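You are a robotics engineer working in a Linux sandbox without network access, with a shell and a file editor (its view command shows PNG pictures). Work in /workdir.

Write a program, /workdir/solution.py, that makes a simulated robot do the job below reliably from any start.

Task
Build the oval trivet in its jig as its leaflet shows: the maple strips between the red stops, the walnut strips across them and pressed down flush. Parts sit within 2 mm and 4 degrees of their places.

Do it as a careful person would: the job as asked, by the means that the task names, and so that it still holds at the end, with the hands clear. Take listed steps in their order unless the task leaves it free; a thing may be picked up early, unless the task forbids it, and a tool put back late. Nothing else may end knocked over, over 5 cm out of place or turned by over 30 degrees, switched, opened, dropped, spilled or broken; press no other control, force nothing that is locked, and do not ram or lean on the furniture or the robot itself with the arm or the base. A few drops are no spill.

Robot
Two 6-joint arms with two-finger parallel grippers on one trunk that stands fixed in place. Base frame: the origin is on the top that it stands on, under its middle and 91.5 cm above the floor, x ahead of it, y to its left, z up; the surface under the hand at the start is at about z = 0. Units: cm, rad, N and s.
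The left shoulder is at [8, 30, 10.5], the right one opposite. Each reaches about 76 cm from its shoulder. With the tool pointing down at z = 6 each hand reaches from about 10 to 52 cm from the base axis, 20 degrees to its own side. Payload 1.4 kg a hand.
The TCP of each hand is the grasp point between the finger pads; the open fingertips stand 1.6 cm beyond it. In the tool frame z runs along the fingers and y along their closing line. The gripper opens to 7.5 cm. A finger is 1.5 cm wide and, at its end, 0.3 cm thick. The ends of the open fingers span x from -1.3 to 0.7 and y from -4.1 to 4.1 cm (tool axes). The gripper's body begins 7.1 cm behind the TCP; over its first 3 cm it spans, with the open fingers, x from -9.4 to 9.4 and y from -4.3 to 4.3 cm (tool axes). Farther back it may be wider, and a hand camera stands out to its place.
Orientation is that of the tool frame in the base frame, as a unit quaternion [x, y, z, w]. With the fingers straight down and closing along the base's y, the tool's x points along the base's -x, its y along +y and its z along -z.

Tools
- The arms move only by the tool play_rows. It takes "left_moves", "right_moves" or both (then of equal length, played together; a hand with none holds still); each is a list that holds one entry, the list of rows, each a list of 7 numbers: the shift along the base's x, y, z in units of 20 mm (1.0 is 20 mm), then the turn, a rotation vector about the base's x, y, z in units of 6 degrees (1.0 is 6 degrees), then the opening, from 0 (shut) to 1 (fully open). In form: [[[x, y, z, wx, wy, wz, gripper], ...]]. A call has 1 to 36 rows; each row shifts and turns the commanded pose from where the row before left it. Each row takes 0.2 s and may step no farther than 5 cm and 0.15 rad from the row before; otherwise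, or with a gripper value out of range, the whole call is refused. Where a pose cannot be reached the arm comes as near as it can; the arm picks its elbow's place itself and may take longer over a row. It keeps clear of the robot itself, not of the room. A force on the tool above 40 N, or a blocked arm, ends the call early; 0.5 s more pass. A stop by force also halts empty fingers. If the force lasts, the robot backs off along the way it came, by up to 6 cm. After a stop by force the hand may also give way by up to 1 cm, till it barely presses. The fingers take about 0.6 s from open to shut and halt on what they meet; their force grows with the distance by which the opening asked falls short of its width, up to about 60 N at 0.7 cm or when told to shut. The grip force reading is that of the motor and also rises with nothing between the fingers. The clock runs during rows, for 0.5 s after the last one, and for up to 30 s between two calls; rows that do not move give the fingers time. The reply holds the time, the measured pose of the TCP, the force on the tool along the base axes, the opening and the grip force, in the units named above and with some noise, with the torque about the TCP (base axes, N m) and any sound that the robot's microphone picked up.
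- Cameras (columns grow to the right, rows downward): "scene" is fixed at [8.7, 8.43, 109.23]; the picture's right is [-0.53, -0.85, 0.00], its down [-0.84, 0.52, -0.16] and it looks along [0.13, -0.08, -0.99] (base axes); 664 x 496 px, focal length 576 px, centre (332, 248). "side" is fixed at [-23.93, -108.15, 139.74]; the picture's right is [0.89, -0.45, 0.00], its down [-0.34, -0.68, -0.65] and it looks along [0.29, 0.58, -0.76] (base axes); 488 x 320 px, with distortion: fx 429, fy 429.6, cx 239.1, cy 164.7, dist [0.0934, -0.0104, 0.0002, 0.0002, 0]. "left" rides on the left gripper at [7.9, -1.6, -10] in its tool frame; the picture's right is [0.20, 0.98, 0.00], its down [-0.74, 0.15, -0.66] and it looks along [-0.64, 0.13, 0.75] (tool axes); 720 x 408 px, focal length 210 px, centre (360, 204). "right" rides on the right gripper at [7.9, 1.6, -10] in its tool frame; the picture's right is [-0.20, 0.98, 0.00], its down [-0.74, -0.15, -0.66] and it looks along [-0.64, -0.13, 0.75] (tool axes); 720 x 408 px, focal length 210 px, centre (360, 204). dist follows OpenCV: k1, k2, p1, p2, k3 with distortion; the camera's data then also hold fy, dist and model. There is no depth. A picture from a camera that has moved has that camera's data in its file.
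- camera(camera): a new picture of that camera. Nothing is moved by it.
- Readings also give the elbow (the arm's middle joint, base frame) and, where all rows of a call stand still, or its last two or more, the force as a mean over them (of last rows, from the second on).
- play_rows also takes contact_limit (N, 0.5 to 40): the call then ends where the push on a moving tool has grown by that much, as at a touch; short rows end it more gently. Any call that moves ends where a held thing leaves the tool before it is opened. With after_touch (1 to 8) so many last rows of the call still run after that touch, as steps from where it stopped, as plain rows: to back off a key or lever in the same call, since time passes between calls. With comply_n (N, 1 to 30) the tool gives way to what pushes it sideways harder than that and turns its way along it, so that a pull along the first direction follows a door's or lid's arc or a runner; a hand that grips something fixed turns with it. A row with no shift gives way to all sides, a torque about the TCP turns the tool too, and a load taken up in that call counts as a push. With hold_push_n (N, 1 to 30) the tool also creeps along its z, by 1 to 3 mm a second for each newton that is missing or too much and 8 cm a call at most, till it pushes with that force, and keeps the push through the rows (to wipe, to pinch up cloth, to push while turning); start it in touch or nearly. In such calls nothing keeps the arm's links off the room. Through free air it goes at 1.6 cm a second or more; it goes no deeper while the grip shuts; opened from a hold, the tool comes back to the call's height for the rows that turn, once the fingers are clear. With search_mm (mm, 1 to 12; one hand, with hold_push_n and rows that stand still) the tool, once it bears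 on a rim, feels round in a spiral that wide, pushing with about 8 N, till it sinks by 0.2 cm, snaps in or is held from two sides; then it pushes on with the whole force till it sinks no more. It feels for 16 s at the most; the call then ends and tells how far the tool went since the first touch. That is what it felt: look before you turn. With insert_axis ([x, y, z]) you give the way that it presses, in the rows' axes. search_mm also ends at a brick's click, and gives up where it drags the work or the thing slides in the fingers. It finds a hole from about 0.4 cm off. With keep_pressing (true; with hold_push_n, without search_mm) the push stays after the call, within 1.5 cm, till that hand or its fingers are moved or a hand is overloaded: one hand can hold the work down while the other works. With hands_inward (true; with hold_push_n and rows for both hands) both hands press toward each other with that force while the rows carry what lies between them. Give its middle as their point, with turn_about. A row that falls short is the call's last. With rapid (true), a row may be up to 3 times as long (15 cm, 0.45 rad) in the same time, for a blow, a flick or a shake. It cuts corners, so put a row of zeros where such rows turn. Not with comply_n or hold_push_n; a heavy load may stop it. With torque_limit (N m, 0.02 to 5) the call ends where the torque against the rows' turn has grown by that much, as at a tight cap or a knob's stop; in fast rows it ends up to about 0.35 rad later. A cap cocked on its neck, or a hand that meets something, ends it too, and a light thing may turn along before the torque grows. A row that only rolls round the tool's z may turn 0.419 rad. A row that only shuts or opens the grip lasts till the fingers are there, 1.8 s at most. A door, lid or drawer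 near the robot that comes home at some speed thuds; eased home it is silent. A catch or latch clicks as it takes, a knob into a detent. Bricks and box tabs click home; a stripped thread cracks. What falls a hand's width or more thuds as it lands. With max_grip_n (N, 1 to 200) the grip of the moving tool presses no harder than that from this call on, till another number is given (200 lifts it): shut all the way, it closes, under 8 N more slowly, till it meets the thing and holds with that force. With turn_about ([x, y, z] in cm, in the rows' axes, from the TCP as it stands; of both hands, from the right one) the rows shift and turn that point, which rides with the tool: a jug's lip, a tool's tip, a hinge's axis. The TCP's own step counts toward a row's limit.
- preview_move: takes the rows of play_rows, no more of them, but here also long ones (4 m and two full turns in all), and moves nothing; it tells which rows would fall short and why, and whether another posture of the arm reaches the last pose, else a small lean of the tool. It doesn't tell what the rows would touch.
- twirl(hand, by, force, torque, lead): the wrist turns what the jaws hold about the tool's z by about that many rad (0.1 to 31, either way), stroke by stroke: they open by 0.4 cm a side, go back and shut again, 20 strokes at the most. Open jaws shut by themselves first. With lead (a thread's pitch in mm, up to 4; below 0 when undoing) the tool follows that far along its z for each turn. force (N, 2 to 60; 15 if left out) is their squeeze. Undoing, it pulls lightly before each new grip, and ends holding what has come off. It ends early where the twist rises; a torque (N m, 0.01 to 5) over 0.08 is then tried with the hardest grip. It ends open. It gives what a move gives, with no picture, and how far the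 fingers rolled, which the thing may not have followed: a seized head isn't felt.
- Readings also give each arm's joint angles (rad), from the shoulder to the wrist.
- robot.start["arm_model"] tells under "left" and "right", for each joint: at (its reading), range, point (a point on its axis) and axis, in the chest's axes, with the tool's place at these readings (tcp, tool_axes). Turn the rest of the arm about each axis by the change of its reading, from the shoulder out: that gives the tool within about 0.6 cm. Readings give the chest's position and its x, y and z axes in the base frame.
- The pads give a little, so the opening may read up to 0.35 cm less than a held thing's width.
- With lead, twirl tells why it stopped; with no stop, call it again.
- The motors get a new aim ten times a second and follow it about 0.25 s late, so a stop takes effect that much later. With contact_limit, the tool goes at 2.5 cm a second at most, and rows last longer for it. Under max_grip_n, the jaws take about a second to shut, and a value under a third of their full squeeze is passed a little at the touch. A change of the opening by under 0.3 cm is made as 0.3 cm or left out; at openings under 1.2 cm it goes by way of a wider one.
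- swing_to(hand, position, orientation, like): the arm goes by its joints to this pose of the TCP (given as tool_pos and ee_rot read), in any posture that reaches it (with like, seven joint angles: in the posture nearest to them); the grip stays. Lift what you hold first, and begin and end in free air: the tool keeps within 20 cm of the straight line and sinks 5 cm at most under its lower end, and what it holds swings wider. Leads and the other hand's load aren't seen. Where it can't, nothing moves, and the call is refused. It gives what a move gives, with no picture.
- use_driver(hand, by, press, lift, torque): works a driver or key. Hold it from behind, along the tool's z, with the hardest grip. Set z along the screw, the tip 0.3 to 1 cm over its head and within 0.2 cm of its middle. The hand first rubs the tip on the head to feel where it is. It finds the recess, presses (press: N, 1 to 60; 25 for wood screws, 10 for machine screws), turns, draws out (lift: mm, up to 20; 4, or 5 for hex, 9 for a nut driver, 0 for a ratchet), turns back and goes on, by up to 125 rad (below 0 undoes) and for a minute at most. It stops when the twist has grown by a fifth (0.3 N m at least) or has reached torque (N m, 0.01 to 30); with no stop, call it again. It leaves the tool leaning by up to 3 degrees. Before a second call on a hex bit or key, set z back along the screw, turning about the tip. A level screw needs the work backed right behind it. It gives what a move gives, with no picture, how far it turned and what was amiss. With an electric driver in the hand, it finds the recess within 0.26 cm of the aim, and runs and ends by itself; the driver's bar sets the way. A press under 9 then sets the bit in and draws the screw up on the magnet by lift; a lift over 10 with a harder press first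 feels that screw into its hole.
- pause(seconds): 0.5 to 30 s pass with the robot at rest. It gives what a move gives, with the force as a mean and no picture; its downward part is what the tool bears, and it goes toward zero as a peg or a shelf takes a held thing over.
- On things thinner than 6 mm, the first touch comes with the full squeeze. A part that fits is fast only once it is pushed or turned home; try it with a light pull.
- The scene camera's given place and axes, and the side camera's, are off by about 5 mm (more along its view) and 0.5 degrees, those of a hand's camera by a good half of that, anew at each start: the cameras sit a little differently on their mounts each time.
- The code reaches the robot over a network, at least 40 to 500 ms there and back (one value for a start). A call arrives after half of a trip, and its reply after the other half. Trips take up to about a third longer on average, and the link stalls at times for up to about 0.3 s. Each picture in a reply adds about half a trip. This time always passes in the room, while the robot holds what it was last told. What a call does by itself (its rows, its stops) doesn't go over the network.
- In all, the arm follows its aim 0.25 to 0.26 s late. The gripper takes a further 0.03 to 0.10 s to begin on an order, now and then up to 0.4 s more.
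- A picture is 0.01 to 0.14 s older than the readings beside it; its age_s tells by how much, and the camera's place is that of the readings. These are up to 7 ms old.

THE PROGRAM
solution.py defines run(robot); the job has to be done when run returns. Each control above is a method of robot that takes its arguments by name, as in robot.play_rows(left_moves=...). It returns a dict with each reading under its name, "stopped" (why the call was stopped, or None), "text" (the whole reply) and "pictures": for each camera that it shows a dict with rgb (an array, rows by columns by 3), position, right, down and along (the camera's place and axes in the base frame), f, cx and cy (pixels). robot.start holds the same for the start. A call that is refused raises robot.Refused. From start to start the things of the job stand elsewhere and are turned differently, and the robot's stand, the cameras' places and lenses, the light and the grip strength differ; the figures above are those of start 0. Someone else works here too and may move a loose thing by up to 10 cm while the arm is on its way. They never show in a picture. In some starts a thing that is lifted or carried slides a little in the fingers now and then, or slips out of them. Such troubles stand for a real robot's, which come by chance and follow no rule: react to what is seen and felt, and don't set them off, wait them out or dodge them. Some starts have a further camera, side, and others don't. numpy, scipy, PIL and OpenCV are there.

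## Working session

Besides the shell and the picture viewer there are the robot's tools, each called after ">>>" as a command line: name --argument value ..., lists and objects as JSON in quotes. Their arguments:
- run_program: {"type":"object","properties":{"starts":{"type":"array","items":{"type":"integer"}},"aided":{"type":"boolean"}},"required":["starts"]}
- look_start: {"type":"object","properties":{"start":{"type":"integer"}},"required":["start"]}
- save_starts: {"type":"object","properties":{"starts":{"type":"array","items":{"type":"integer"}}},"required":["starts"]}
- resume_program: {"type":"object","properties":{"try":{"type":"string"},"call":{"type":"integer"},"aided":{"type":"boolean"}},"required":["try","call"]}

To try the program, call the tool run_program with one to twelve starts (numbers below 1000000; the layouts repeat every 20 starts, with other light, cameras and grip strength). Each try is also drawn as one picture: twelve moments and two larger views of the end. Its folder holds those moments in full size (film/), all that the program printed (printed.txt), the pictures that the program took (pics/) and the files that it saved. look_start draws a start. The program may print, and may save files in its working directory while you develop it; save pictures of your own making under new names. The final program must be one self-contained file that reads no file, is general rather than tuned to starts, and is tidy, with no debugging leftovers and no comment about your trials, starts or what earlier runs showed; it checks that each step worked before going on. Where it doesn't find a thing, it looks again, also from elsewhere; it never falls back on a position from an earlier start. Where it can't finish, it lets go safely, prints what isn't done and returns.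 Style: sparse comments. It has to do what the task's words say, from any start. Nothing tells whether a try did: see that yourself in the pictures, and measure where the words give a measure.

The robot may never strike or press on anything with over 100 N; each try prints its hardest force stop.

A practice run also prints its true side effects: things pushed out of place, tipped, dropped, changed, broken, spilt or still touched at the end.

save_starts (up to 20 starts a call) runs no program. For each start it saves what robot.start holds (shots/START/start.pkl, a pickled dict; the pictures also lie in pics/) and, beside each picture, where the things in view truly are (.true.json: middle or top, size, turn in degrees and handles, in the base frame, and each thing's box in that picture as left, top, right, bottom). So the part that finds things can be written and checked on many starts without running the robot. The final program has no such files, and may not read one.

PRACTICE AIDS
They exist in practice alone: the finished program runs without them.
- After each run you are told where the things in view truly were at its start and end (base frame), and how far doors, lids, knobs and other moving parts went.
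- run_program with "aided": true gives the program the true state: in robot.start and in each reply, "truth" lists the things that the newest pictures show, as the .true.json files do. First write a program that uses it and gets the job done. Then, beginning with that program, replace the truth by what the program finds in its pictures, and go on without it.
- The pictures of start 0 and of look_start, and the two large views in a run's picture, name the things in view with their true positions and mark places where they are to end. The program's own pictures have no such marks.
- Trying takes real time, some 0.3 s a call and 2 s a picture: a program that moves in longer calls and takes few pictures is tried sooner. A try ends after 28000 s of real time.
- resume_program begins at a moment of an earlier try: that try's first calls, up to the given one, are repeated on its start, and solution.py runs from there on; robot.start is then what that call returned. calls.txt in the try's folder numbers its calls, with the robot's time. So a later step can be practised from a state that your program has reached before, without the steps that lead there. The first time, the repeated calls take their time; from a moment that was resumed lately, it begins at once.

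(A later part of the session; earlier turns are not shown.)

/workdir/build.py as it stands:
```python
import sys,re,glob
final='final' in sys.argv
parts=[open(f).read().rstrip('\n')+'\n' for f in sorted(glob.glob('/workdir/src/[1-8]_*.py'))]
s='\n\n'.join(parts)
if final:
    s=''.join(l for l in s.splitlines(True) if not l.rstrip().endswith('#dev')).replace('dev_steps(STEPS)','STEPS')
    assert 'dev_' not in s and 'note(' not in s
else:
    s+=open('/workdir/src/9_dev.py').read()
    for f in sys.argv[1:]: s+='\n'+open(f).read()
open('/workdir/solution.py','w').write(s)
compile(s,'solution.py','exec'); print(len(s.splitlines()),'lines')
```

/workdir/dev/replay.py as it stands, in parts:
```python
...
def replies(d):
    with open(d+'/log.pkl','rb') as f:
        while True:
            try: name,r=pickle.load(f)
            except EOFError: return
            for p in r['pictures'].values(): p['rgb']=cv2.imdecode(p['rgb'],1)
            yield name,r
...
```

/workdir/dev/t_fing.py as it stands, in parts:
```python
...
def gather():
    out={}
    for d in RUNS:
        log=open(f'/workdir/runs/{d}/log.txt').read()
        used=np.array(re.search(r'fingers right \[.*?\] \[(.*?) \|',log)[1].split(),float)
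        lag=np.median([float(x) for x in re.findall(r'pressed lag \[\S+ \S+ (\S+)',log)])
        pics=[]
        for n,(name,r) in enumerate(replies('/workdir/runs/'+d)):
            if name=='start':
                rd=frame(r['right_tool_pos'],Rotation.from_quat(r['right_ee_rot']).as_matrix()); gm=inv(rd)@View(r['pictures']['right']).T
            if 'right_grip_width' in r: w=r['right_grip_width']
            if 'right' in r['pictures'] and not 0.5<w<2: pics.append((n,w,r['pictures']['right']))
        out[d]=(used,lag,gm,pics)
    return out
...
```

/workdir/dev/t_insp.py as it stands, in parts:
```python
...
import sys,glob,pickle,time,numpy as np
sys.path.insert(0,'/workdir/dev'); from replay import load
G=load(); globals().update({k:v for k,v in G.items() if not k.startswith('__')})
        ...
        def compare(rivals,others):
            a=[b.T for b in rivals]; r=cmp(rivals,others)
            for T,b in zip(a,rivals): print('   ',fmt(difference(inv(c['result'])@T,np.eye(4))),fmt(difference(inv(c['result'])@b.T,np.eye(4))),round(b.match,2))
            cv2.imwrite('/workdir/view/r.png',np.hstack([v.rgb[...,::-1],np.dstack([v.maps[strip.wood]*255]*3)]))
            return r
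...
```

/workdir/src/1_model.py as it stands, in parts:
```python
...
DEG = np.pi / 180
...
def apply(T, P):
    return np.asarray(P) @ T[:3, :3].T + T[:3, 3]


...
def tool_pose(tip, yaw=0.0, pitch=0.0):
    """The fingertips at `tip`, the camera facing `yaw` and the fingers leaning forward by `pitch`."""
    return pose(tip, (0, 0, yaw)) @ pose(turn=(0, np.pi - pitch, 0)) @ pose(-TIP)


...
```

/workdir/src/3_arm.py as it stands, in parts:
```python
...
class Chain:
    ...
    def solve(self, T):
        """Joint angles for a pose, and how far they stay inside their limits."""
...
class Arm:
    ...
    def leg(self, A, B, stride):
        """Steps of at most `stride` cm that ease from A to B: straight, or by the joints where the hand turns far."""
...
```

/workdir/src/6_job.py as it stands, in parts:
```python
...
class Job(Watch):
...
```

>>> run_program --starts '[2,4,6,7,8,9]' --aided true

```text
start 2: the program ran to its end; ended at 783 s after 359 calls; force stops 0; side effects: none; picture: runs/016_start2/film.png
truly, at the start (base frame, cm): short notched maple strip middle [28.8, 16.0, 2.1], turned 0.0 degrees; medium notched maple strip middle [36.0, 24.8, 2.1], turned 0.0 degrees; long notched maple strip middle [36.0, 7.2, 2.1], turned 0.0 degrees; medium notched maple strip middle [37.0, 11.6, 2.1], turned 0.0 degrees; short notched maple strip middle [41.0, 20.4, 2.1], turned 0.0 degrees; short notched walnut strip middle [28.5, -36.0, 2.1], turned 0.0 degrees; medium notched walnut strip middle [34.0, -27.2, 2.1], turned 0.0 degrees; long notched walnut strip middle [36.0, -44.8, 2.1], turned 0.0 degrees; long notched walnut strip middle [37.5, -31.6, 2.1], turned 0.0 degrees; medium notched walnut strip middle [39.0, -40.4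, 2.1], turned 0.0 degrees; short notched walnut strip middle [43.0, -36.0, 2.1], turned 0.0 degrees; trivet leaflet middle [63.3, -30.9, 13.3], turned -92.0 degrees; grey kit board middle [36.0, -10.0, 0.6], turned -90.0 degrees; trivet jig middle [32.5, -10.0, 2.2], turned -90.0 degrees; featherboard leaflet middle [63.1, 14.0, 13.3], turned -90.0 degrees; ear defenders middle [58.0, -61.6, 4.1], turned -90.0 degrees
truly, at the end (base frame, cm): short notched maple strip middle [39.3, -10.0, 3.5], turned -90.0 degrees; medium notched maple strip middle [29.1, -10.0, 3.5], turned -90.0 degrees; long notched maple strip middle [32.5, -10.0, 3.5], turned -90.0 degrees; medium notched maple strip middle [35.9, -10.0, 3.5], turned -90.0 degrees; short notched maple strip middle [25.7, -10.0, 3.5], turned -90.0 degrees; short notched walnut strip middle [32.5, -1.5, 3.5], turned 0.0 degrees; medium notched walnut strip middle [32.5, -4.9, 3.5], turned 0.0 degrees; long notched walnut strip middle [32.5, -11.7, 3.5], turned 0.0 degrees; long notched walnut strip middle [32.5, -8.3, 3.5], turned 0.0 degrees; medium notched walnut strip middle [32.5, -15.1, 3.5], turned 0.0 degrees; short notched walnut strip middle [32.5, -18.5, 3.5], turned 0.0 degrees; trivet jig middle [32.5, -10.0, 2.2], turned -90.0 degrees; grey kit board middle [36.0, -10.0, 0.6], turned -90.0 degrees; trivet leaflet middle [63.3, -30.9, 13.3], turned -92.0 degrees; featherboard leaflet middle [63.1, 14.0, 13.3], turned -90.0 degrees; ear defenders middle [58.0, -61.6, 4.1], turned -90.0 degrees
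Looking again: the strip won't go in

start 4: the program ran to its end; ended at 1031 s after 488 calls; force stops 0; side effects: none; picture: runs/016_start4/film.png
truly, at the start (base frame, cm): short notched maple strip middle [23.8, 16.0, 2.1], turned 0.0 degrees; medium notched maple strip middle [31.0, 24.8, 2.1], turned 0.0 degrees; long notched maple strip middle [31.0, 7.2, 2.1], turned 0.0 degrees; medium notched maple strip middle [32.0, 11.6, 2.1], turned 0.0 degrees; short notched maple strip middle [36.0, 20.4, 2.1], turned 0.0 degrees; short notched walnut strip middle [23.5, -36.0, 2.1], turned 0.0 degrees; medium notched walnut strip middle [29.0, -27.2, 2.1], turned 0.0 degrees; long notched walnut strip middle [31.0, -44.8, 2.1], turned 0.0 degrees; long notched walnut strip middle [32.5, -31.6, 2.1], turned 0.0 degrees; medium notched walnut strip middle [34.0, -40.4, 2.1], turned 0.0 degrees; short notched walnut strip middle [38.0, -36.0, 2.1], turned 0.0 degrees; trivet leaflet middle [58.1, -30.0, 13.3], turned -90.0 degrees; featherboard leaflet middle [58.1, 14.0, 13.3], turned -90.0 degrees; grey kit board middle [31.0, -10.0, 0.6], turned -90.0 degrees; trivet jig middle [27.5, -10.0, 2.2], turned -90.0 degrees; ear defenders middle [53.0, -61.6, 4.1], turned -90.0 degrees
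truly, at the end (base frame, cm): short notched maple strip middle [34.3, -10.0, 3.5], turned -90.0 degrees; medium notched maple strip middle [24.1, -10.0, 3.5], turned -90.0 degrees; long notched maple strip middle [27.5, -10.0, 3.5], turned -90.0 degrees; medium notched maple strip middle [30.9, -10.0, 3.5], turned -90.0 degrees; short notched maple strip middle [20.7, -10.0, 3.5], turned -90.0 degrees; short notched walnut strip middle [23.5, -36.0, 2.1], turned 0.0 degrees; medium notched walnut strip middle [27.5, -4.9, 3.5], turned 0.0 degrees; long notched walnut strip middle [27.5, -11.7, 3.5], turned 0.0 degrees; long notched walnut strip middle [27.5, -8.3, 3.5], turned 0.0 degrees; medium notched walnut strip middle [27.5, -15.1, 3.5], turned 0.0 degrees; short notched walnut strip middle [38.0, -36.0, 2.1], turned 0.0 degrees; trivet jig middle [27.5, -10.0, 2.2], turned -90.0 degrees; grey kit board middle [31.0, -10.0, 0.6], turned -90.0 degrees; trivet leaflet middle [58.1, -30.0, 13.3], turned -90.0 degrees; featherboard leaflet middle [58.1, 14.0, 13.3], turned -90.0 degrees; ear defenders middle [53.0, -61.6, 4.1], turned -90.0 degrees
Looking again: out of reach
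Looking again: out of reach
Looking again: out of reach
Looking again: out of reach
Looking again: out of reach
Looking again: out of reach
Looking again: out of reach
Looking again: out of reach
Looking again: out of reach
Looking again: out of reach
Looking again: out of reach
Looking again: out of reach
Looking again: out of reach
Looking again: out of reach
Not done: 10.6 cm walnut in row +2.5, 10.6 cm walnut in row -2.5

start 6: the program ran to its end; ended at 645 s after 303 calls; force stops 0; side effects: none; picture: runs/016_start6/film.png
truly, at the start (base frame, cm): short notched maple strip middle [28.8, 26.0, 2.1], turned 0.0 degrees; medium notched maple strip middle [36.0, 34.8, 2.1], turned 0.0 degrees; long notched maple strip middle [36.0, 17.2, 2.1], turned 0.0 degrees; medium notched maple strip middle [37.0, 21.6, 2.1], turned 0.0 degrees; short notched maple strip middle [41.0, 30.4, 2.1], turned 0.0 degrees; short notched walnut strip middle [28.5, -26.0, 2.1], turned 0.0 degrees; medium notched walnut strip middle [34.0, -17.2, 2.1], turned 0.0 degrees; long notched walnut strip middle [34.8, -37.2, 2.1], turned -171.0 degrees; long notched walnut strip middle [37.5, -21.6, 2.1], turned 0.0 degrees; medium notched walnut strip middle [39.0, -30.4, 2.1], turned 0.0 degrees; short notched walnut strip middle [43.0, -26.0, 2.1], turned 0.0 degrees; featherboard leaflet middle [63.1, 24.0, 13.3], turned -90.0 degrees; trivet leaflet middle [63.1, -20.0, 13.3], turned -90.0 degrees; ear defenders middle [58.0, -51.6, 4.1], turned -90.0 degrees; grey kit board middle [36.0, 0.0, 0.6], turned -90.0 degrees; trivet jig middle [32.5, 0.0, 2.2], turned -90.0 degrees
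truly, at the end (base frame, cm): short notched maple strip middle [39.3, 0.0, 3.5], turned -90.0 degrees; medium notched maple strip middle [29.1, 0.0, 3.5], turned -90.0 degrees; long notched maple strip middle [32.5, 0.0, 3.5], turned -90.0 degrees; medium notched maple strip middle [35.9, 0.0, 3.5], turned -90.0 degrees; short notched maple strip middle [25.7, 0.0, 3.5], turned -90.0 degrees; short notched walnut strip middle [32.5, 8.5, 3.5], turned 0.0 degrees; medium notched walnut strip middle [32.5, 5.1, 3.5], turned 0.0 degrees; long notched walnut strip middle [32.5, -1.7, 3.5], turned 180.0 degrees; long notched walnut strip middle [32.5, 1.7, 3.5], turned 0.0 degrees; medium notched walnut strip middle [32.5, -5.1, 3.5], turned 0.0 degrees; short notched walnut strip middle [32.5, -8.5, 3.5], turned 0.0 degrees; trivet jig middle [32.5, 0.0, 2.2], turned -90.0 degrees; grey kit board middle [36.0, 0.0, 0.6], turned -90.0 degrees; featherboard leaflet middle [63.1, 24.0, 13.3], turned -90.0 degrees; trivet leaflet middle [63.1, -20.0, 13.3], turned -90.0 degrees; ear defenders middle [58.0, -51.6, 4.1], turned -90.0 degrees

start 7: the program ran to its end; ended at 558 s after 267 calls; force stops 0; side effects: none; picture: runs/016_start7/film.png
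truly, at the start (base frame, cm): short notched maple strip middle [23.8, 21.0, 2.1], turned 0.0 degrees; medium notched maple strip middle [32.3, 31.1, 2.1], turned 12.0 degrees; long notched maple strip middle [31.0, 12.2, 2.1], turned 0.0 degrees; medium notched maple strip middle [32.0, 16.6, 2.1], turned 0.0 degrees; short notched maple strip middle [36.0, 25.4, 2.1], turned 0.0 degrees; short notched walnut strip middle [23.5, -31.0, 2.1], turned 0.0 degrees; medium notched walnut strip middle [29.0, -22.2, 2.1], turned 0.0 degrees; long notched walnut strip middle [31.0, -39.8, 2.1], turned 0.0 degrees; long notched walnut strip middle [32.5, -26.6, 2.1], turned 0.0 degrees; medium notched walnut strip middle [34.0, -35.4, 2.1], turned 0.0 degrees; short notched walnut strip middle [38.0, -31.0, 2.1], turned 0.0 degrees; trivet leaflet middle [58.4, -25.4, 13.3], turned -90.0 degrees; featherboard leaflet middle [58.1, 19.0, 13.3], turned -90.0 degrees; grey kit board middle [31.0, -5.0, 0.6], turned -90.0 degrees; trivet jig middle [27.5, -5.0, 2.2], turned -90.0 degrees; ear defenders middle [53.0, -56.6, 4.1], turned -90.0 degrees
truly, at the end (base frame, cm): short notched maple strip middle [34.3, -5.0, 3.5], turned -90.0 degrees; medium notched maple strip middle [24.1, -5.0, 3.5], turned -90.0 degrees; long notched maple strip middle [27.5, -5.0, 3.5], turned -90.0 degrees; medium notched maple strip middle [30.9, -5.0, 3.5], turned -90.0 degrees; short notched maple strip middle [20.7, -5.0, 3.5], turned -90.0 degrees; short notched walnut strip middle [27.5, 3.5, 3.5], turned 0.0 degrees; medium notched walnut strip middle [27.5, 0.1, 3.5], turned 0.0 degrees; long notched walnut strip middle [27.5, -6.7, 3.5], turned 0.0 degrees; long notched walnut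 strip middle [27.5, -3.3, 3.5], turned 0.0 degrees; medium notched walnut strip middle [27.5, -10.1, 3.5], turned 0.0 degrees; short notched walnut strip middle [27.5, -13.5, 3.5], turned 0.0 degrees; trivet jig middle [27.5, -5.0, 2.2], turned -90.0 degrees; grey kit board middle [31.0, -5.0, 0.6], turned -90.0 degrees; trivet leaflet middle [58.4, -25.4, 13.3], turned -90.0 degrees; featherboard leaflet middle [58.1, 19.0, 13.3], turned -90.0 degrees; ear defenders middle [53.0, -56.6, 4.1], turned -90.0 degrees

start 8: the program ran to its end; ended at 597 s after 289 calls; force stops 0; side effects: none; picture: runs/016_start8/film.png
truly, at the start (base frame, cm): short notched maple strip middle [23.8, 21.0, 2.1], turned 0.0 degrees; medium notched maple strip middle [31.0, 29.8, 2.1], turned 0.0 degrees; long notched maple strip middle [31.0, 12.2, 2.1], turned 0.0 degrees; medium notched maple strip middle [32.0, 16.6, 2.1], turned 0.0 degrees; short notched maple strip middle [36.0, 25.4, 2.1], turned 0.0 degrees; short notched walnut strip middle [23.5, -31.0, 2.1], turned 0.0 degrees; medium notched walnut strip middle [29.0, -22.2, 2.1], turned 0.0 degrees; long notched walnut strip middle [29.6, -42.0, 2.1], turned -167.0 degrees; long notched walnut strip middle [32.5, -26.6, 2.1], turned 0.0 degrees; medium notched walnut strip middle [34.0, -35.4, 2.1], turned 0.0 degrees; short notched walnut strip middle [38.0, -31.0, 2.1], turned 0.0 degrees; trivet leaflet middle [58.1, -25.0, 13.3], turned -90.0 degrees; featherboard leaflet middle [58.1, 19.0, 13.3], turned -90.0 degrees; grey kit board middle [31.0, -5.0, 0.6], turned -90.0 degrees; trivet jig middle [27.5, -5.0, 2.2], turned -90.0 degrees; ear defenders middle [53.0, -56.6, 4.1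], turned -90.0 degrees
truly, at the end (base frame, cm): short notched maple strip middle [34.3, -5.0, 3.5], turned -90.0 degrees; medium notched maple strip middle [24.1, -5.0, 3.5], turned -90.0 degrees; long notched maple strip middle [27.5, -5.0, 3.5], turned -90.0 degrees; medium notched maple strip middle [30.9, -5.0, 3.5], turned -90.0 degrees; short notched maple strip middle [20.7, -5.0, 3.5], turned -90.0 degrees; short notched walnut strip middle [27.5, 3.5, 3.5], turned 0.0 degrees; medium notched walnut strip middle [27.5, 0.1, 3.5], turned 0.0 degrees; long notched walnut strip middle [27.5, -6.7, 3.5], turned 180.0 degrees; long notched walnut strip middle [27.5, -3.3, 3.5], turned 0.0 degrees; medium notched walnut strip middle [27.5, -10.1, 3.5], turned 0.0 degrees; short notched walnut strip middle [27.5, -13.5, 3.5], turned 0.0 degrees; trivet jig middle [27.5, -5.0, 2.2], turned -90.0 degrees; grey kit board middle [31.0, -5.0, 0.6], turned -90.0 degrees; trivet leaflet middle [58.1, -25.0, 13.3], turned -90.0 degrees; featherboard leaflet middle [58.1, 19.0, 13.3], turned -90.0 degrees; ear defenders middle [53.0, -56.6, 4.1], turned -90.0 degrees
Looking again: stopped in row 13 (right hand): the held thing left the tool; the commanded pose is now the measured one

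start 9: the program ran to its end; ended at 628 s after 301 calls; force stops 0; side effects: none; picture: runs/016_start9/film.png
truly, at the start (base frame, cm): short notched maple strip middle [23.8, 21.0, 2.1], turned 0.0 degrees; medium notched maple strip middle [31.0, 29.8, 2.1], turned 0.0 degrees; long notched maple strip middle [31.0, 12.2, 2.1], turned 0.0 degrees; medium notched maple strip middle [33.1, 16.7, 2.1], turned -9.0 degrees; short notched maple strip middle [36.0, 25.4, 2.1], turned 0.0 degrees; short notched walnut strip middle [23.5, -31.0, 2.1], turned 0.0 degrees; medium notched walnut strip middle [29.0, -22.2, 2.1], turned 0.0 degrees; long notched walnut strip middle [31.0, -39.8, 2.1], turned 0.0 degrees; long notched walnut strip middle [32.5, -26.6, 2.1], turned 0.0 degrees; medium notched walnut strip middle [34.0, -35.4, 2.1], turned 0.0 degrees; short notched walnut strip middle [38.0, -31.0, 2.1], turned 0.0 degrees; trivet leaflet middle [58.1, -26.8, 13.3], turned -89.0 degrees; featherboard leaflet middle [58.1, 19.0, 13.3], turned -90.0 degrees; grey kit board middle [31.0, -5.0, 0.6], turned -90.0 degrees; trivet jig middle [27.5, -5.0, 2.2], turned -90.0 degrees; ear defenders middle [53.0, -56.6, 4.1], turned -90.0 degrees
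truly, at the end (base frame, cm): short notched maple strip middle [34.3, -5.0, 3.5], turned -90.0 degrees; medium notched maple strip middle [24.1, -5.0, 3.5], turned -90.0 degrees; long notched maple strip middle [27.5, -5.0, 3.5], turned -90.0 degrees; medium notched maple strip middle [30.9, -5.0, 3.5], turned -90.0 degrees; short notched maple strip middle [20.7, -5.0, 3.5], turned -90.0 degrees; short notched walnut strip middle [27.5, 3.5, 3.5], turned 0.0 degrees; medium notched walnut strip middle [27.5, 0.1, 3.5], turned 0.0 degrees; long notched walnut strip middle [27.5, -6.7, 3.5], turned 0.0 degrees; long notched walnut strip middle [27.5, -3.3, 3.5], turned 0.0 degrees; medium notched walnut strip middle [27.5, -10.1, 3.5], turned 0.0 degrees; short notched walnut strip middle [27.5, -13.5, 3.5], turned 0.0 degrees; trivet leaflet middle [58.1, -26.8, 13.3], turned -89.0 degrees; trivet jig middle [27.5, -5.0, 2.2], turned -90.0 degrees; grey kit board middle [31.0, -5.0, 0.6], turned -90.0 degrees; featherboard leaflet middle [58.1, 19.0, 13.3], turned -90.0 degrees; ear defenders middle [53.0, -56.6, 4.1], turned -90.0 degrees
Looking again: the strip is not where it was seen
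```

```bash
cd /workdir; grep -n -m1 -B12 -A22 "SETBACK" runs/016_start4/log.txt | cut -c1-330; echo; grep -n -m1 -B75 "SETBACK" runs/016_start2/log.txt | grep -v -E "look|slid" | cut -c1-200
```

```text
296-222   pitches [1.26 1.27 0.   0.74 0.95]
297-222   sits? [ 0.06  0.07  0.01 -0.22 -0.01] 0.81 TRUE [ 0. -0.  0.] yaw 0.0 tilt 0
298-222 STEP (5, 10.6, 2.5)
299-224     look r [0.01 0.00 -0.01 | -0.1 0.0 0.2] sd 0.30 0.63 10:0.84/145 10:0.92/101 board:0.34/224 jig:0.67/89 fingers:0.86/118
300-224   rolls 0:0.84/145/0.91=0.00 1:0.21/154/0.75=-1.00 2:0.55/167/0.86=-0.50 3:0.22/146/0.77=-0.98
301-224   pitches [2.23 1.61 0.   0.84 1.06]
302-224   sits? [ -3.98 -34.65 -34.64  -1.4   -1.4 ] 0.84 TRUE [ 0.  -3.4  0. ] yaw 0.0 tilt 0
303-224   sits? [ -3.98 -34.65 -34.64  -1.4   -1.4 ] 0.84 TRUE [ 0.  -3.4  0. ] yaw 0.0 tilt 0
304-224 take right [1.09 0.00 0.03 | 0.0 -20.0 0.0] [1. 1.]
305-226     look r [0.02 0.05 -0.09 | 0.2 -0.2 0.1] sd 0.27 0.72 10:0.86/130 board:0.51/184 jig:0.74/903 fingers:0.81/118
306-226   take error 2.2 [0.08 0.02 0.11 | 0.3 0.1 0.7] 0.86
307-227 STOPPED right None ["right hand out of reach, approached as far as the arm can: row 1 (row 1: the arm would meet the robot's body; short by 0.3 cm and 0.0 rad)"]
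308:227 SETBACK out of reach
309-233 survey kit [ 27.69 -11.56] 0 10.6:[ -3.9 -25.9   2.1]@-0 10.6:[ 10.6 -25.9   2.1]@-0
310-236     look r [0.04 -0.00 -0.03 | -0.0 -0.1 -0.0] sd 0.22 0.69 10:0.70/129 board:0.70/234 jig:0.69/1529 fingers:0.86/117
311-236   sits? [0.02 0.09 0.01 0.2  0.  ] 0.86 TRUE [-0. -0. -0.] yaw -90.0 tilt 0
312-236   sits? [-0.04  0.15  0.04  0.2   0.06] 0.79 TRUE [-0.  0. -0.] yaw -90.0 tilt 0
313-236   sits? [ 0.02  0.06 -0.01  0.23 -0.04] 0.82 TRUE [-0.  0. -0.] yaw -90.0 tilt 0
314-236   sits? [-0.07  0.04  0.07  0.01  0.07] 0.81 TRUE [0. 0. 0.] yaw -90.0 tilt 0
315-236   sits? [-0.03  0.01  0.03  0.35  0.13] 0.74 TRUE [-0.  0. -0.] yaw -90.0 tilt 0
316-236   sits? [ 0.08  0.05 -0.02 -0.05 -0.07] 0.82 TRUE [-0.  0.  0.] yaw 0.0 tilt 0
317-236   sits? [ 0.07  0.02 -0.01 -0.02 -0.09] 0.81 TRUE [-0.  0.  0.] yaw 0.0 tilt 0
318-236   sits? [ 0.06  0.02 -0.04  0.   -0.05] 0.81 TRUE [-0.  0. -0.] yaw 0.0 tilt 0
319-236   sits? [ 0.01 -0.02 -0.05  0.05 -0.01] 0.65 TRUE [-0. -0.  0.] yaw 0.0 tilt 0
320-236 STEP (5, 10.6, 2.5)
321-238     look r [0.00 0.02 -0.00 | 0.0 -0.0 0.0] sd 0.21 0.63 10:0.84/143 10:0.88/92 board:0.36/222 jig:0.70/100 fingers:0.87/117
322-238   rolls 0:0.83/143/0.91=0.00 1:0.18/142/0.83=-0.97 2:0.55/158/0.85=-0.40 3:0.21/144/0.77=-0.82
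323-238   pitches [2.2  1.63 0.   0.82 1.05]
324-238   sits? [ -4.01 -34.63 -34.64  -1.4   -1.4 ] 0.84 TRUE [-0.  -3.4  0. ] yaw 0.0 tilt 0
325-238   sits? [ -4.01 -34.63 -34.64  -1.4   -1.4 ] 0.84 TRUE [-0.  -3.4  0. ] yaw 0.0 tilt 0
326-238 take right [1.09 0.00 0.03 | 0.0 -20.0 0.0] [1. 1.]
327-240     look r [0.07 0.03 -0.07 | 0.1 -0.1 0.1] sd 0.20 0.74 10:0.89/121 board:0.67/173 jig:0.74/889 fingers:0.80/120
328-240   take error 2.2 [0.01 0.05 0.04 | 0.0 0.2 0.8] 0.89
329-241 STOPPED right None ["right hand out of reach, approached as far as the arm can: row 2 (row 2: the arm would meet the robot's body; short by 0.8 cm and 0.0 rad)"]
330-241 SETBACK out of reach

318-236   rolls 0:0.84/149/0.96=0.00 0:0.12/191/0.82=-1.18 0:0.54/198/0.85=-0.81 1:0.12/224/0.69=-1.34 2:0.48/137/0.86=-0.61 3:0.41/210/0.79=-0.99
319-236   pitches [1.59 1.49 0.   0.83 1.09]
320-236   sits? [ 0.04  0.06  0.03 -0.14 -0.05] 0.84 TRUE [0. 0. 0.] yaw 0.0 tilt 0
321-236 STEP (5, 10.6, 2.5)
323-238   rolls 0:0.89/137/0.91=0.00 1:0.21/139/0.86=-0.98 2:0.59/142/0.88=-0.40 3:0.24/140/0.79=-0.88
324-238   pitches [2.22 1.54 0.   0.87 1.09]
325-238   sits? [ -4.   -34.65 -34.63  -1.4   -1.4 ] 0.89 TRUE [ 0.  -3.4  0. ] yaw 0.0 tilt 0
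326-238   sits? [ -4.   -34.65 -34.63  -1.4   -1.4 ] 0.89 TRUE [ 0.  -3.4  0. ] yaw 0.0 tilt 0
327-238 take right [-2.31 0.00 0.03 | 0.0 -20.0 0.0] [1. 1.]
329-240   take error 2.2 [0.23 0.03 0.07 | 0.1 0.1 0.7] 0.86
331-242   take error 0 [0.19 0.06 0.12 | 0.1 0.1 0.2] 0.75
332-243   width 1.11 lag [-0.02 -0.05 0.02 | 0.0 0.2 -0.2]
337-247   hover miss [-0.01  0.15  0.16  0.02  0.04] TRUE [-0.1  0.1  0.1] yaw 0.0 tilt 0
340-249   hover miss [-0.11  0.05  0.06 -0.11 -0.1 ] TRUE [-0.2  0.  -0.1] yaw 0.0 tilt 0
343-251   down [-0.08 -0.    0.01  1.01  1.2 ] lag [0.06 0.05 -0.52 | -0.2 0.6 0.0] [-0.1  0.1 12.4] TRUE [-0.1  0.   1.2] yaw 0.0 tilt 1
346-253   down [-0.01  0.01 -0.    1.08  1.13] lag [0.11 -0.08 -0.41 | -1.2 0.2 -0.2] [-1.1 -1.9  6.1] TRUE [0.  0.  1.2] yaw 0.0 tilt 1
349-255   down [0.07 0.01 0.1  0.81 0.92] lag [-0.08 0.04 -0.17 | -0.3 0.6 -0.3] [-1.2 -1.2  0.2] TRUE [0.1 0.  0.9] yaw 1.0 tilt 0
352-257   down [0.08 0.04 0.03 0.77 0.87] lag [-0.01 -0.02 -0.26 | -0.8 0.6 -0.3] [-1.5 -0.7  6.1] TRUE [0.1 0.  0.8] yaw 0.0 tilt 1
355-259   down [0.07 0.05 0.02 0.75 0.91] lag [-0.16 -0.11 -0.40 | -0.7 0.8 -0.2] [-2.  -1.   5.7] TRUE [0.1 0.  0.8] yaw 0.0 tilt 1
358-262   hover miss [ 0.01 -0.03 -0.06  0.19  0.26] TRUE [ 0.  -0.1  0.2] yaw 0.0 tilt 0
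361-264   down [ 0.03 -0.06 -0.1   0.93  0.92] lag [-0.05 0.11 -0.41 | 0.3 -0.1 0.2] [ 0.3  0.6 11.7] TRUE [ 0.  -0.1  0.9] yaw 0.0 tilt 0
364-266   down [ 0.03 -0.06  0.04  0.9   0.92] lag [-0.02 0.01 -0.37 | -0.0 0.2 -0.4] [-1.3 -2.3  6.4] TRUE [0.  0.  0.9] yaw 0.0 tilt 0
367-268   down [ 0.02 -0.03 -0.01  0.89  0.94] lag [-0.08 0.11 -0.39 | 0.7 0.4 -0.4] [-1.5 -3.3  7.3] TRUE [0.1 0.  0.9] yaw 0.0 tilt 1
370-270   down [ 0.01 -0.02 -0.01  0.88  0.98] lag [-0.14 0.20 -0.41 | 0.6 0.6 -0.4] [-1.7 -1.9  6.5] TRUE [0.  0.  0.9] yaw 0.0 tilt 1
373-272   down [ 0.01 -0.01 -0.02  0.89  0.97] lag [0.03 0.06 -0.41 | 0.4 0.6 -0.6] [-0.7 -1.2  6.3] TRUE [0.  0.  0.9] yaw 0.0 tilt 0
376-275   hover miss [ 0.03  0.02 -0.05 -0.06 -0.01] TRUE [ 0.  -0.1  0. ] yaw -1.0 tilt 0
379-277   down [ 0.05 -0.   -0.07  0.92  0.98] lag [0.02 0.01 -0.48 | -0.0 0.2 0.2] [ 0.8 -0.1  3.3] TRUE [ 0.  -0.1  1. ] yaw 0.0 tilt 0
382-279   down [ 0.04 -0.04  0.09  0.92  0.96] lag [-0.06 0.01 -0.35 | -0.3 0.2 -0.4] [-0.8 -2.3  1.5] TRUE [0.  0.  0.9] yaw 1.0 tilt 1
385-281   down [-0.02 -0.02  0.07  0.95  0.98] lag [-0.08 0.01 -0.40 | -0.4 0.3 -0.6] [-0.7 -2.5  2.1] TRUE [ 0. -0.  1.] yaw 0.0 tilt 0
388-283   down [ 0.01  0.06 -0.    0.88  0.91] lag [-0.07 0.01 -0.36 | -0.3 0.2 -0.3] [ 0.3 -0.9  0.7] TRUE [0.  0.  0.9] yaw -1.0 tilt 0
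391-285   down [0.01 0.05 0.04 0.84 0.91] lag [-0.11 -0.06 -0.37 | -0.5 0.3 -0.4] [-0.4 -0.8 -0.3] TRUE [0.  0.  0.9] yaw 0.0 tilt 1
392:286 SETBACK the strip won't go in
```

```bash
cd /workdir && for d in runs/016_*; do echo "== $d"; grep -E "^ *[0-9]+ fingers" $d/log.txt | cut -c1-120; awk '/ look [lr] /{arm=$3} /pressed lag/{printf "%s %s; ", arm, $6} END{print ""}' $d/log.txt; grep -c " first " $d/log.txt; done; grep -m1 -B4 -A8 "SETBACK" runs/016_start9/log.txt | cut -c1-330;  grep -m1 -B4 -A8 "SETBACK" runs/016_start8/log.txt | cut -c1-230
```

```text
== runs/016_start2
  7 fingers left [0.76, 0.76, 0.75, 0.76, 0.75, 0.76, 0.75] [0.07 0.01 -0.04 | -0.0 -0.0 0.0] True
128 fingers right [0.87, 0.87, 0.87, 0.87, 0.87, 0.87, 0.87] [0.12 -0.22 0.07 | 0.0 -0.0 -0.0] True
r -0.63; r -0.63; r -0.55; r -0.61; r -0.60; r -0.58; 
2
== runs/016_start4
  7 fingers left [0.76, 0.76, 0.76, 0.78, 0.76, 0.77, 0.75] [0.15 0.15 -0.36 | 0.0 0.0 -0.0] True
122 fingers right [0.78, 0.78, 0.78, 0.78, 0.78, 0.78, 0.79] [-0.46 -0.08 0.33 | -0.0 0.0 0.0] True
r -0.66; r -0.62; r -0.66; r -0.50; 
3
== runs/016_start6
  7 fingers left [0.7, 0.7, 0.7, 0.7, 0.7, 0.7, 0.7] [-0.00 0.06 -0.16 | -0.0 -0.0 0.0] True
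134 fingers right [0.82, 0.82, 0.82, 0.82, 0.82, 0.82, 0.81] [-0.10 0.06 -0.25 | -0.0 -0.0 0.0] True
r -0.64; r -0.70; r -0.65; r -0.65; r -0.69; r -0.58; 
2
== runs/016_start7
  7 fingers left [0.71, 0.73, 0.71, 0.72, 0.71, 0.73, 0.72] [-0.07 -0.24 0.12 | -0.0 0.0 0.0] True
118 fingers right [0.87, 0.87, 0.87, 0.87, 0.87, 0.87, 0.86] [0.25 0.21 -0.10 | -0.0 -0.0 0.0] True
r -0.62; r -0.64; r -0.59; r -0.54; r -0.58; r -0.56; 
4
== runs/016_start8
  7 fingers left [0.74, 0.74, 0.73, 0.74, 0.74, 0.74, 0.71] [0.09 0.22 0.03 | 0.0 -0.0 -0.0] True
118 fingers right [0.87, 0.87, 0.86, 0.87, 0.87, 0.87, 0.86] [0.35 -0.04 -0.68 | -0.0 -0.0 0.0] True
r -0.63; r -0.67; r -0.68; r -0.62; r -0.63; r -0.62; 
5
== runs/016_start9
  7 fingers left [0.69, 0.69, 0.69, 0.69, 0.69, 0.69, 0.69] [-0.06 -0.07 -0.00 | 0.0 0.0 -0.0] True
128 fingers right [0.86, 0.86, 0.86, 0.86, 0.86, 0.86, 0.86] [-0.27 -0.14 0.44 | -0.0 0.0 0.0] True
r -0.59; r -0.61; r -0.60; r -0.62; r -0.59; r -0.49; 
3
178     look r [0.06 0.01 -0.00 | 0.0 -0.1 -0.1] sd 0.25 0.66 17:0.86/202 17:0.00/210 10:0.75/79 board:0.81/218 jig:0.73/779 fingers:0.85/111
178   first 0:0.00=-0.01 1:0.00=-0.00 2:0.00=-0.00 3:0.00=0.00
178   rolls 0:0.00/210/0.00=-0.07 1:0.00/240/0.00=-0.05 2:0.00/230/0.00=-0.06 3:0.00/235/0.00=-0.06 0:0.00/153/0.00=-0.05 1:0.00/165/0.00=0.00 2:0.00/178/0.00=-0.07 3:0.00/183/0.00=-0.07
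178   pitches [ 0.13  0.19  0.   -0.49 -0.18]
178 SETBACK the strip is not where it was seen
184 survey kit [26.23 -4.46] 0 17.2:[  6.7 -23.3   2.1]@-3 17.2:[  6.6 -30.3   2.1]@-0 10.6:[ 10.6 -25.8   2.1]@-0 10.6:[ -3.9 -25.9   2.1]@-0
187     look r [-0.09 0.09 0.00 | 0.1 0.0 0.3] sd 0.23 0.81 17:0.86/178 10:0.85/95 board:0.74/238 jig:0.81/1435 fingers:0.90/111
187   sits? [ 0.    0.05  0.01  0.12 -0.01] 0.93 TRUE [ 0. -0.  0.] yaw -90.0 tilt 0
187   sits? [-0.    0.13 -0.01  0.18 -0.  ] 0.93 TRUE [-0. -0.  0.] yaw -90.0 tilt 0
187   sits? [ 0.01  0.06 -0.01  0.16 -0.02] 0.89 TRUE [ 0. -0.  0.] yaw -90.0 tilt 0
187   sits? [-0.06  0.02  0.03 -0.    0.02] 0.87 TRUE [ 0. -0.  0.] yaw -90.0 tilt 0
187   sits? [-0.02  0.03 -0.    0.23  0.05] 0.85 TRUE [ 0. -0.  0.] yaw -90.0 tilt 0
187   sits? [ 0.04  0.03 -0.03 -0.07 -0.02] 0.85 TRUE [ 0. -0.  0.] yaw 0.0 tilt 0
226     look r [0.05 -0.01 -0.05 | 0.0 -0.1 -0.1] sd 0.15 0.8 10:0.81/106 board:0.58/102 jig:0.83/912 fingers:0.77/111
226   take error 0 [0.06 0.11 0.04 | 0.1 0.3 0.2] 0.81
227   width 1.09 lag [-0.03 -0.03 0.00 | -0.1 0.0 0.0]
228 STOPPED right stopped in row 13 (right hand): the held thing left the tool; the commanded pose is now the measured one []
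228 SETBACK stopped in row 13 (right hand): the held thing left the tool; the commanded pose is now the measured one
235 survey kit [27.24 -5.39] 0 10.6:[ -2.9 -16.8   2.1]@12 10.6:[ 10.3 -25.9   2.1]@-0
238     look r [-0.04 0.05 0.01 | 0.2 -0.1 0.1] sd 0.22 0.78 10:0.88/63 10:0.79/151 board:0.76/228 jig:0.78/1468 fingers:0.87/115
238   sits? [ 0.01  0.08 -0.    0.16 -0.02] 0.89 TRUE [0. 0. 0.] yaw -90.0 tilt 0
238   sits? [-0.01  0.1   0.    0.14 -0.01] 0.88 TRUE [0. 0. 0.] yaw -90.0 tilt 0
238   sits? [ 0.01  0.07 -0.01  0.2  -0.02] 0.91 TRUE [0. 0. 0.] yaw -90.0 tilt 0
238   sits? [-0.05  0.02  0.05  0.01  0.04] 0.8 TRUE [0. 0. 0.] yaw -90.0 tilt 0
238   sits? [-0.04  0.03  0.02  0.27  0.12] 0.87 TRUE [0. 0. 0.] yaw -90.0 tilt 0
238   sits? [ 0.03  0.03 -0.04 -0.03 -0.02] 0.88 TRUE [0. 0. 0.] yaw 0.0 tilt 0
```

```bash
cd /workdir && python3 - <<'E'
import sys; sys.path.insert(0,'/workdir/dev')
from replay import *
import numpy as np
ims=[]
for n,(name,r) in enumerate(replies('/workdir/runs/016_start2')):
    if n in (242,251,259,270): ims.append(next(iter(r['pictures'].values()))['rgb'][70:260,230:490,::-1])
    if n in (248,250,252,254,258,263,269,276): print(n,r['right_ft_force'],r['right_ft_torque'],r['right_grip_width'],[(t['centre'],t['yaw'],t['tilt']) for t in (r['truth']['things'] if isinstance(r['truth'],dict) else r['truth']) if 'short notched wal' in t['name'] and t['centre'][2]>3])
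    if n>280: break
im=np.vstack([np.hstack(ims[:2]),np.hstack(ims[2:])]); im=((im/255)**.7*255).astype('u1')
cv2.imwrite('/workdir/view/r.png',cv2.resize(im,None,fx=3,fy=3,interpolation=cv2.INTER_CUBIC))
E
grep -h -E " down |take (left|right)" runs/016_start{2,4,6,7,8,9}/log.txt runs/013_*/log.txt | awk '/ take /{if(n) print k, n, h; k=$3 $4; n=0; h=""; next} {n++; s=$0; sub(/.*down \[/,"",s); sub(/\].*/,"",s); split(s,a," "); h=h sprintf(" %.2f", (a[4]+a[5])/2)}' | awk '$2>2' 
```

```text
248 [1.0, 0.3, 0.6] [0.03, 0.04, 0.0] 1.11 [([32.3, -1.5, 5.6], 0.0, 0)]
250 [-0.1, 0.1, 12.4] [-0.06, 0.08, -0.07] 1.11 [([32.4, -1.5, 4.7], 0.0, 1)]
252 [-1.1, -1.9, 6.1] [-0.01, 0.05, 0.02] 1.11 [([32.5, -1.5, 4.7], 0.0, 1)]
254 [-1.2, -1.2, 0.2] [0.0, -0.04, -0.03] 1.11 [([32.6, -1.5, 4.4], 1.0, 0)]
258 [-2.0, -1.0, 5.7] [-0.05, 0.15, 0.03] 1.11 [([32.6, -1.5, 4.3], 0.0, 1)]
263 [0.3, 0.6, 11.7] [-0.13, 0.12, 0.0] 1.11 [([32.5, -1.6, 4.4], 0.0, 0)]
269 [-1.7, -1.9, 6.5] [-0.02, 0.06, 0.0] 1.11 [([32.5, -1.5, 4.4], 0.0, 1)]
276 [0.8, -0.1, 3.3] [-0.02, 0.02, 0.02] 1.11 [([32.5, -1.6, 4.5], 0.0, 0)]
left[-0.61 3  0.28 0.22 0.07
right[-2.31 4  0.72 0.69 0.66 0.64
right[-2.31 16  1.10 1.10 0.86 0.82 0.83 0.93 0.91 0.92 0.93 0.93 0.95 0.94 0.96 0.90 0.88 0.00
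left[-0.61 3  0.47 0.27 0.07
left[-0.61 3  0.48 0.23 0.05
right[-2.31 4  0.76 0.72 0.73 0.54
right[2.51 3  0.71 0.69 0.65
right[-2.31 3  0.69 0.66 0.64
right[-2.31 3  0.81 0.80 0.43
right[1.60 3  0.85 0.86 0.59
right[-2.31 3  0.73 0.73 0.47
right[-2.31 3  0.71 0.68 0.65
right[1.60 9  0.80 0.83 0.85 0.85 0.82 1.61 1.10 0.76 0.43
right[-5.21 16  1.24 1.21 1.17 1.16 1.14 1.24 1.25 1.25 1.23 1.21 1.23 1.19 1.17 1.17 1.16 0.00
```

View /workdir/view/r.png

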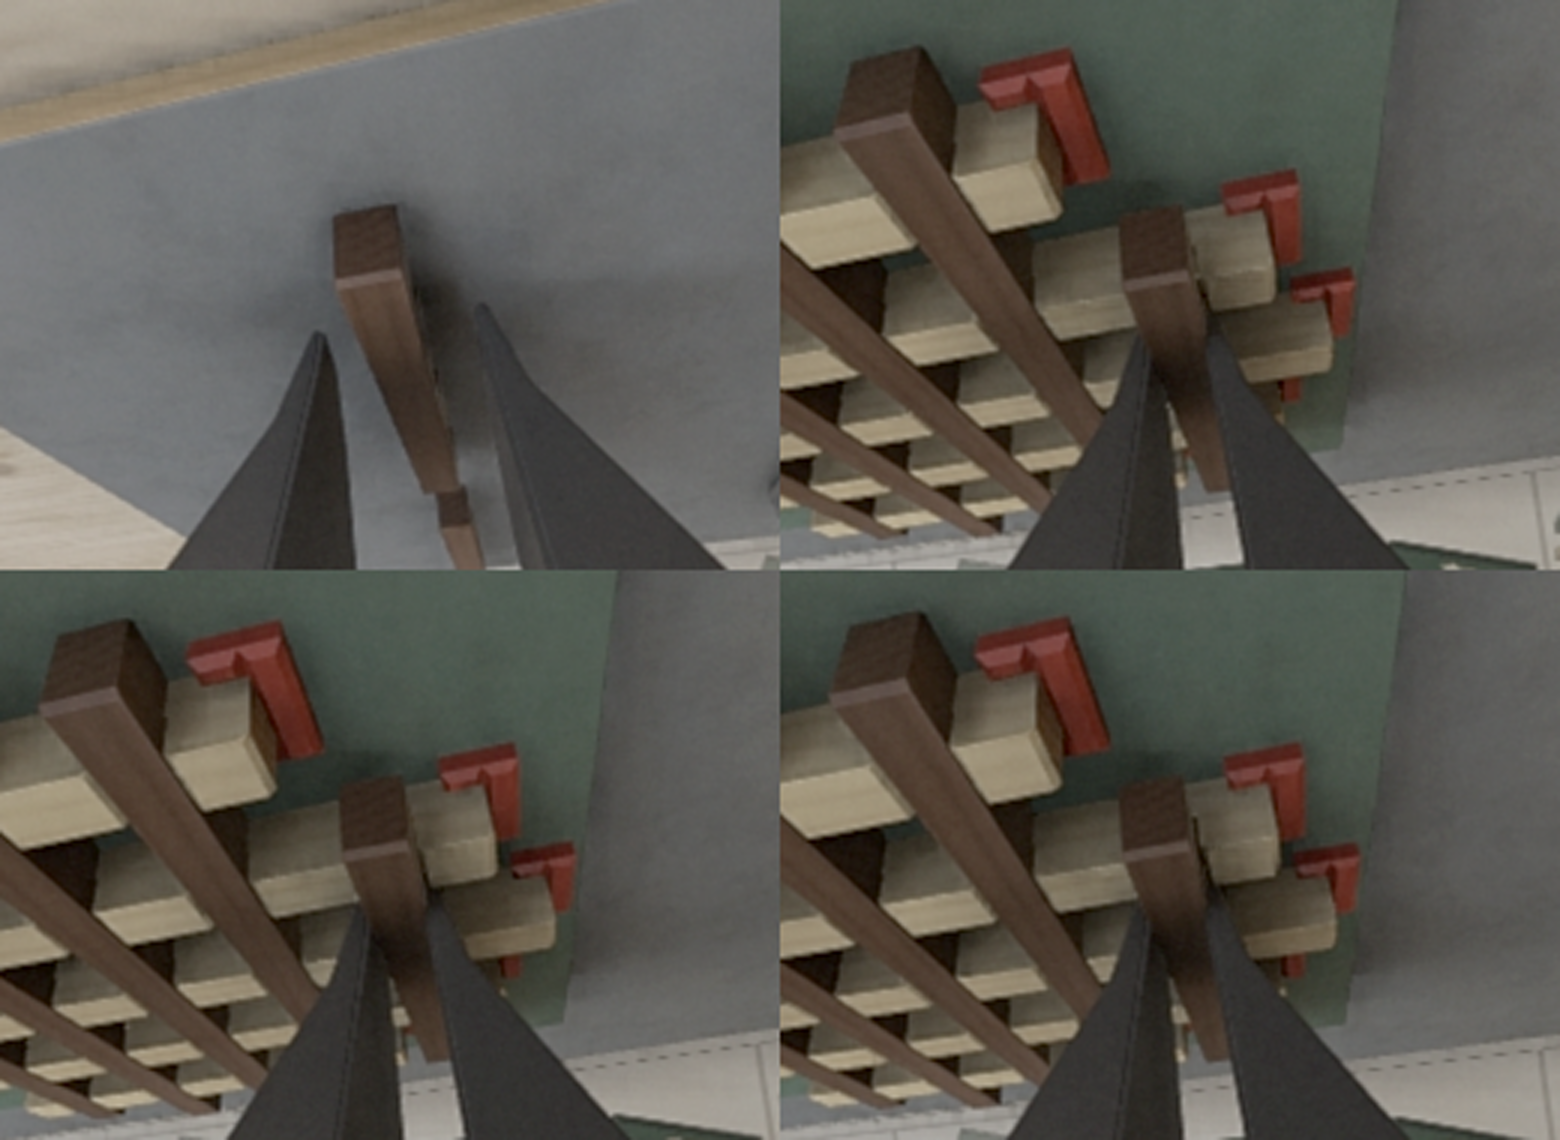

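```bash
cd /workdir && cat > dev/x_preview.py <<'E'
def run(robot):
    job = Job(robot); rng = np.random.default_rng(0); out = []
    for arm in job.arms:
        s = np.sign(arm.chain.points[0, 1]); n = 0
        while n < 300:
            tip = (rng.uniform(12, 32), s * rng.uniform(8, 48), rng.uniform(1.5, 12))
            T = tool_pose(tip, rng.uniform(-120, 120) * DEG, rng.choice([-10, 0, 10, 20, 30]) * DEG)
            q, room = arm.chain.solve(T)
            cam = apply(T, (8.5, 0, -11))
            if room < 4 * DEG or np.linalg.norm(cam - (8, s * 30, 8)) > 17 and rng.random() > 0.08: continue
            steps = arm.leg(arm.reading, T, 14)
            rows = [[*map(float, st / ([2] * 3 + [6 * DEG] * 3)), 1.0] for st in steps]
            try: text = robot.preview_move(**{arm.side + "_moves": [rows]})["text"]
            except robot.Refused as e: text = "REFUSED " + str(e)
            out.append((arm.side, T, q, len(rows), text)); n += 1
    pickle.dump(out, open("preview.pkl", "wb"))
    print(out[0][-1][-400:])
E
python3 build.py dev/x_preview.py
```

```text
1531 lines
```

>>> run_program --starts '[4]' --aided true

```text
start 4: the program ran to its end; ended at 89 s after 600 calls; force stops 0; side effects: none; picture: runs/017_start4/film.png
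truly, at the start (base frame, cm): short notched maple strip middle [23.8, 16.0, 2.1], turned 0.0 degrees; medium notched maple strip middle [31.0, 24.8, 2.1], turned 0.0 degrees; long notched maple strip middle [31.0, 7.2, 2.1], turned 0.0 degrees; medium notched maple strip middle [32.0, 11.6, 2.1], turned 0.0 degrees; short notched maple strip middle [36.0, 20.4, 2.1], turned 0.0 degrees; short notched walnut strip middle [23.5, -36.0, 2.1], turned 0.0 degrees; medium notched walnut strip middle [29.0, -27.2, 2.1], turned 0.0 degrees; long notched walnut strip middle [31.0, -44.8, 2.1], turned 0.0 degrees; long notched walnut strip middle [32.5, -31.6, 2.1], turned 0.0 degrees; medium notched walnut strip middle [34.0, -40.4, 2.1], turned 0.0 degrees; short notched walnut strip middle [38.0, -36.0, 2.1], turned 0.0 degrees; trivet leaflet middle [58.1, -30.0, 13.3], turned -90.0 degrees; featherboard leaflet middle [58.1, 14.0, 13.3], turned -90.0 degrees; grey kit board middle [31.0, -10.0, 0.6], turned -90.0 degrees; trivet jig middle [27.5, -10.0, 2.2], turned -90.0 degrees; ear defenders middle [53.0, -61.6, 4.1], turned -90.0 degrees
truly, at the end (base frame, cm): short notched maple strip middle [23.8, 16.0, 2.1], turned 0.0 degrees; medium notched maple strip middle [31.0, 24.8, 2.1], turned 0.0 degrees; long notched maple strip middle [31.0, 7.2, 2.1], turned 0.0 degrees; medium notched maple strip middle [32.0, 11.6, 2.1], turned 0.0 degrees; short notched maple strip middle [36.0, 20.4, 2.1], turned 0.0 degrees; short notched walnut strip middle [23.5, -36.0, 2.1], turned 0.0 degrees; medium notched walnut strip middle [29.0, -27.2, 2.1], turned 0.0 degrees; long notched walnut strip middle [31.0, -44.8, 2.1], turned 0.0 degrees; long notched walnut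 strip middle [32.5, -31.6, 2.1], turned 0.0 degrees; medium notched walnut strip middle [34.0, -40.4, 2.1], turned 0.0 degrees; short notched walnut strip middle [38.0, -36.0, 2.1], turned 0.0 degrees; trivet leaflet middle [58.1, -30.0, 13.3], turned -90.0 degrees; featherboard leaflet middle [58.1, 14.0, 13.3], turned -90.0 degrees; grey kit board middle [31.0, -10.0, 0.6], turned -90.0 degrees; trivet jig middle [27.5, -10.0, 2.2], turned -90.0 degrees; ear defenders middle [53.0, -61.6, 4.1], turned -90.0 degrees
left hand would fall short: row 3, 4 (row 3: the arm would meet the robot's body; short by 5.0 cm and 0.157 rad; no clear posture reaches the last pose from here)
```

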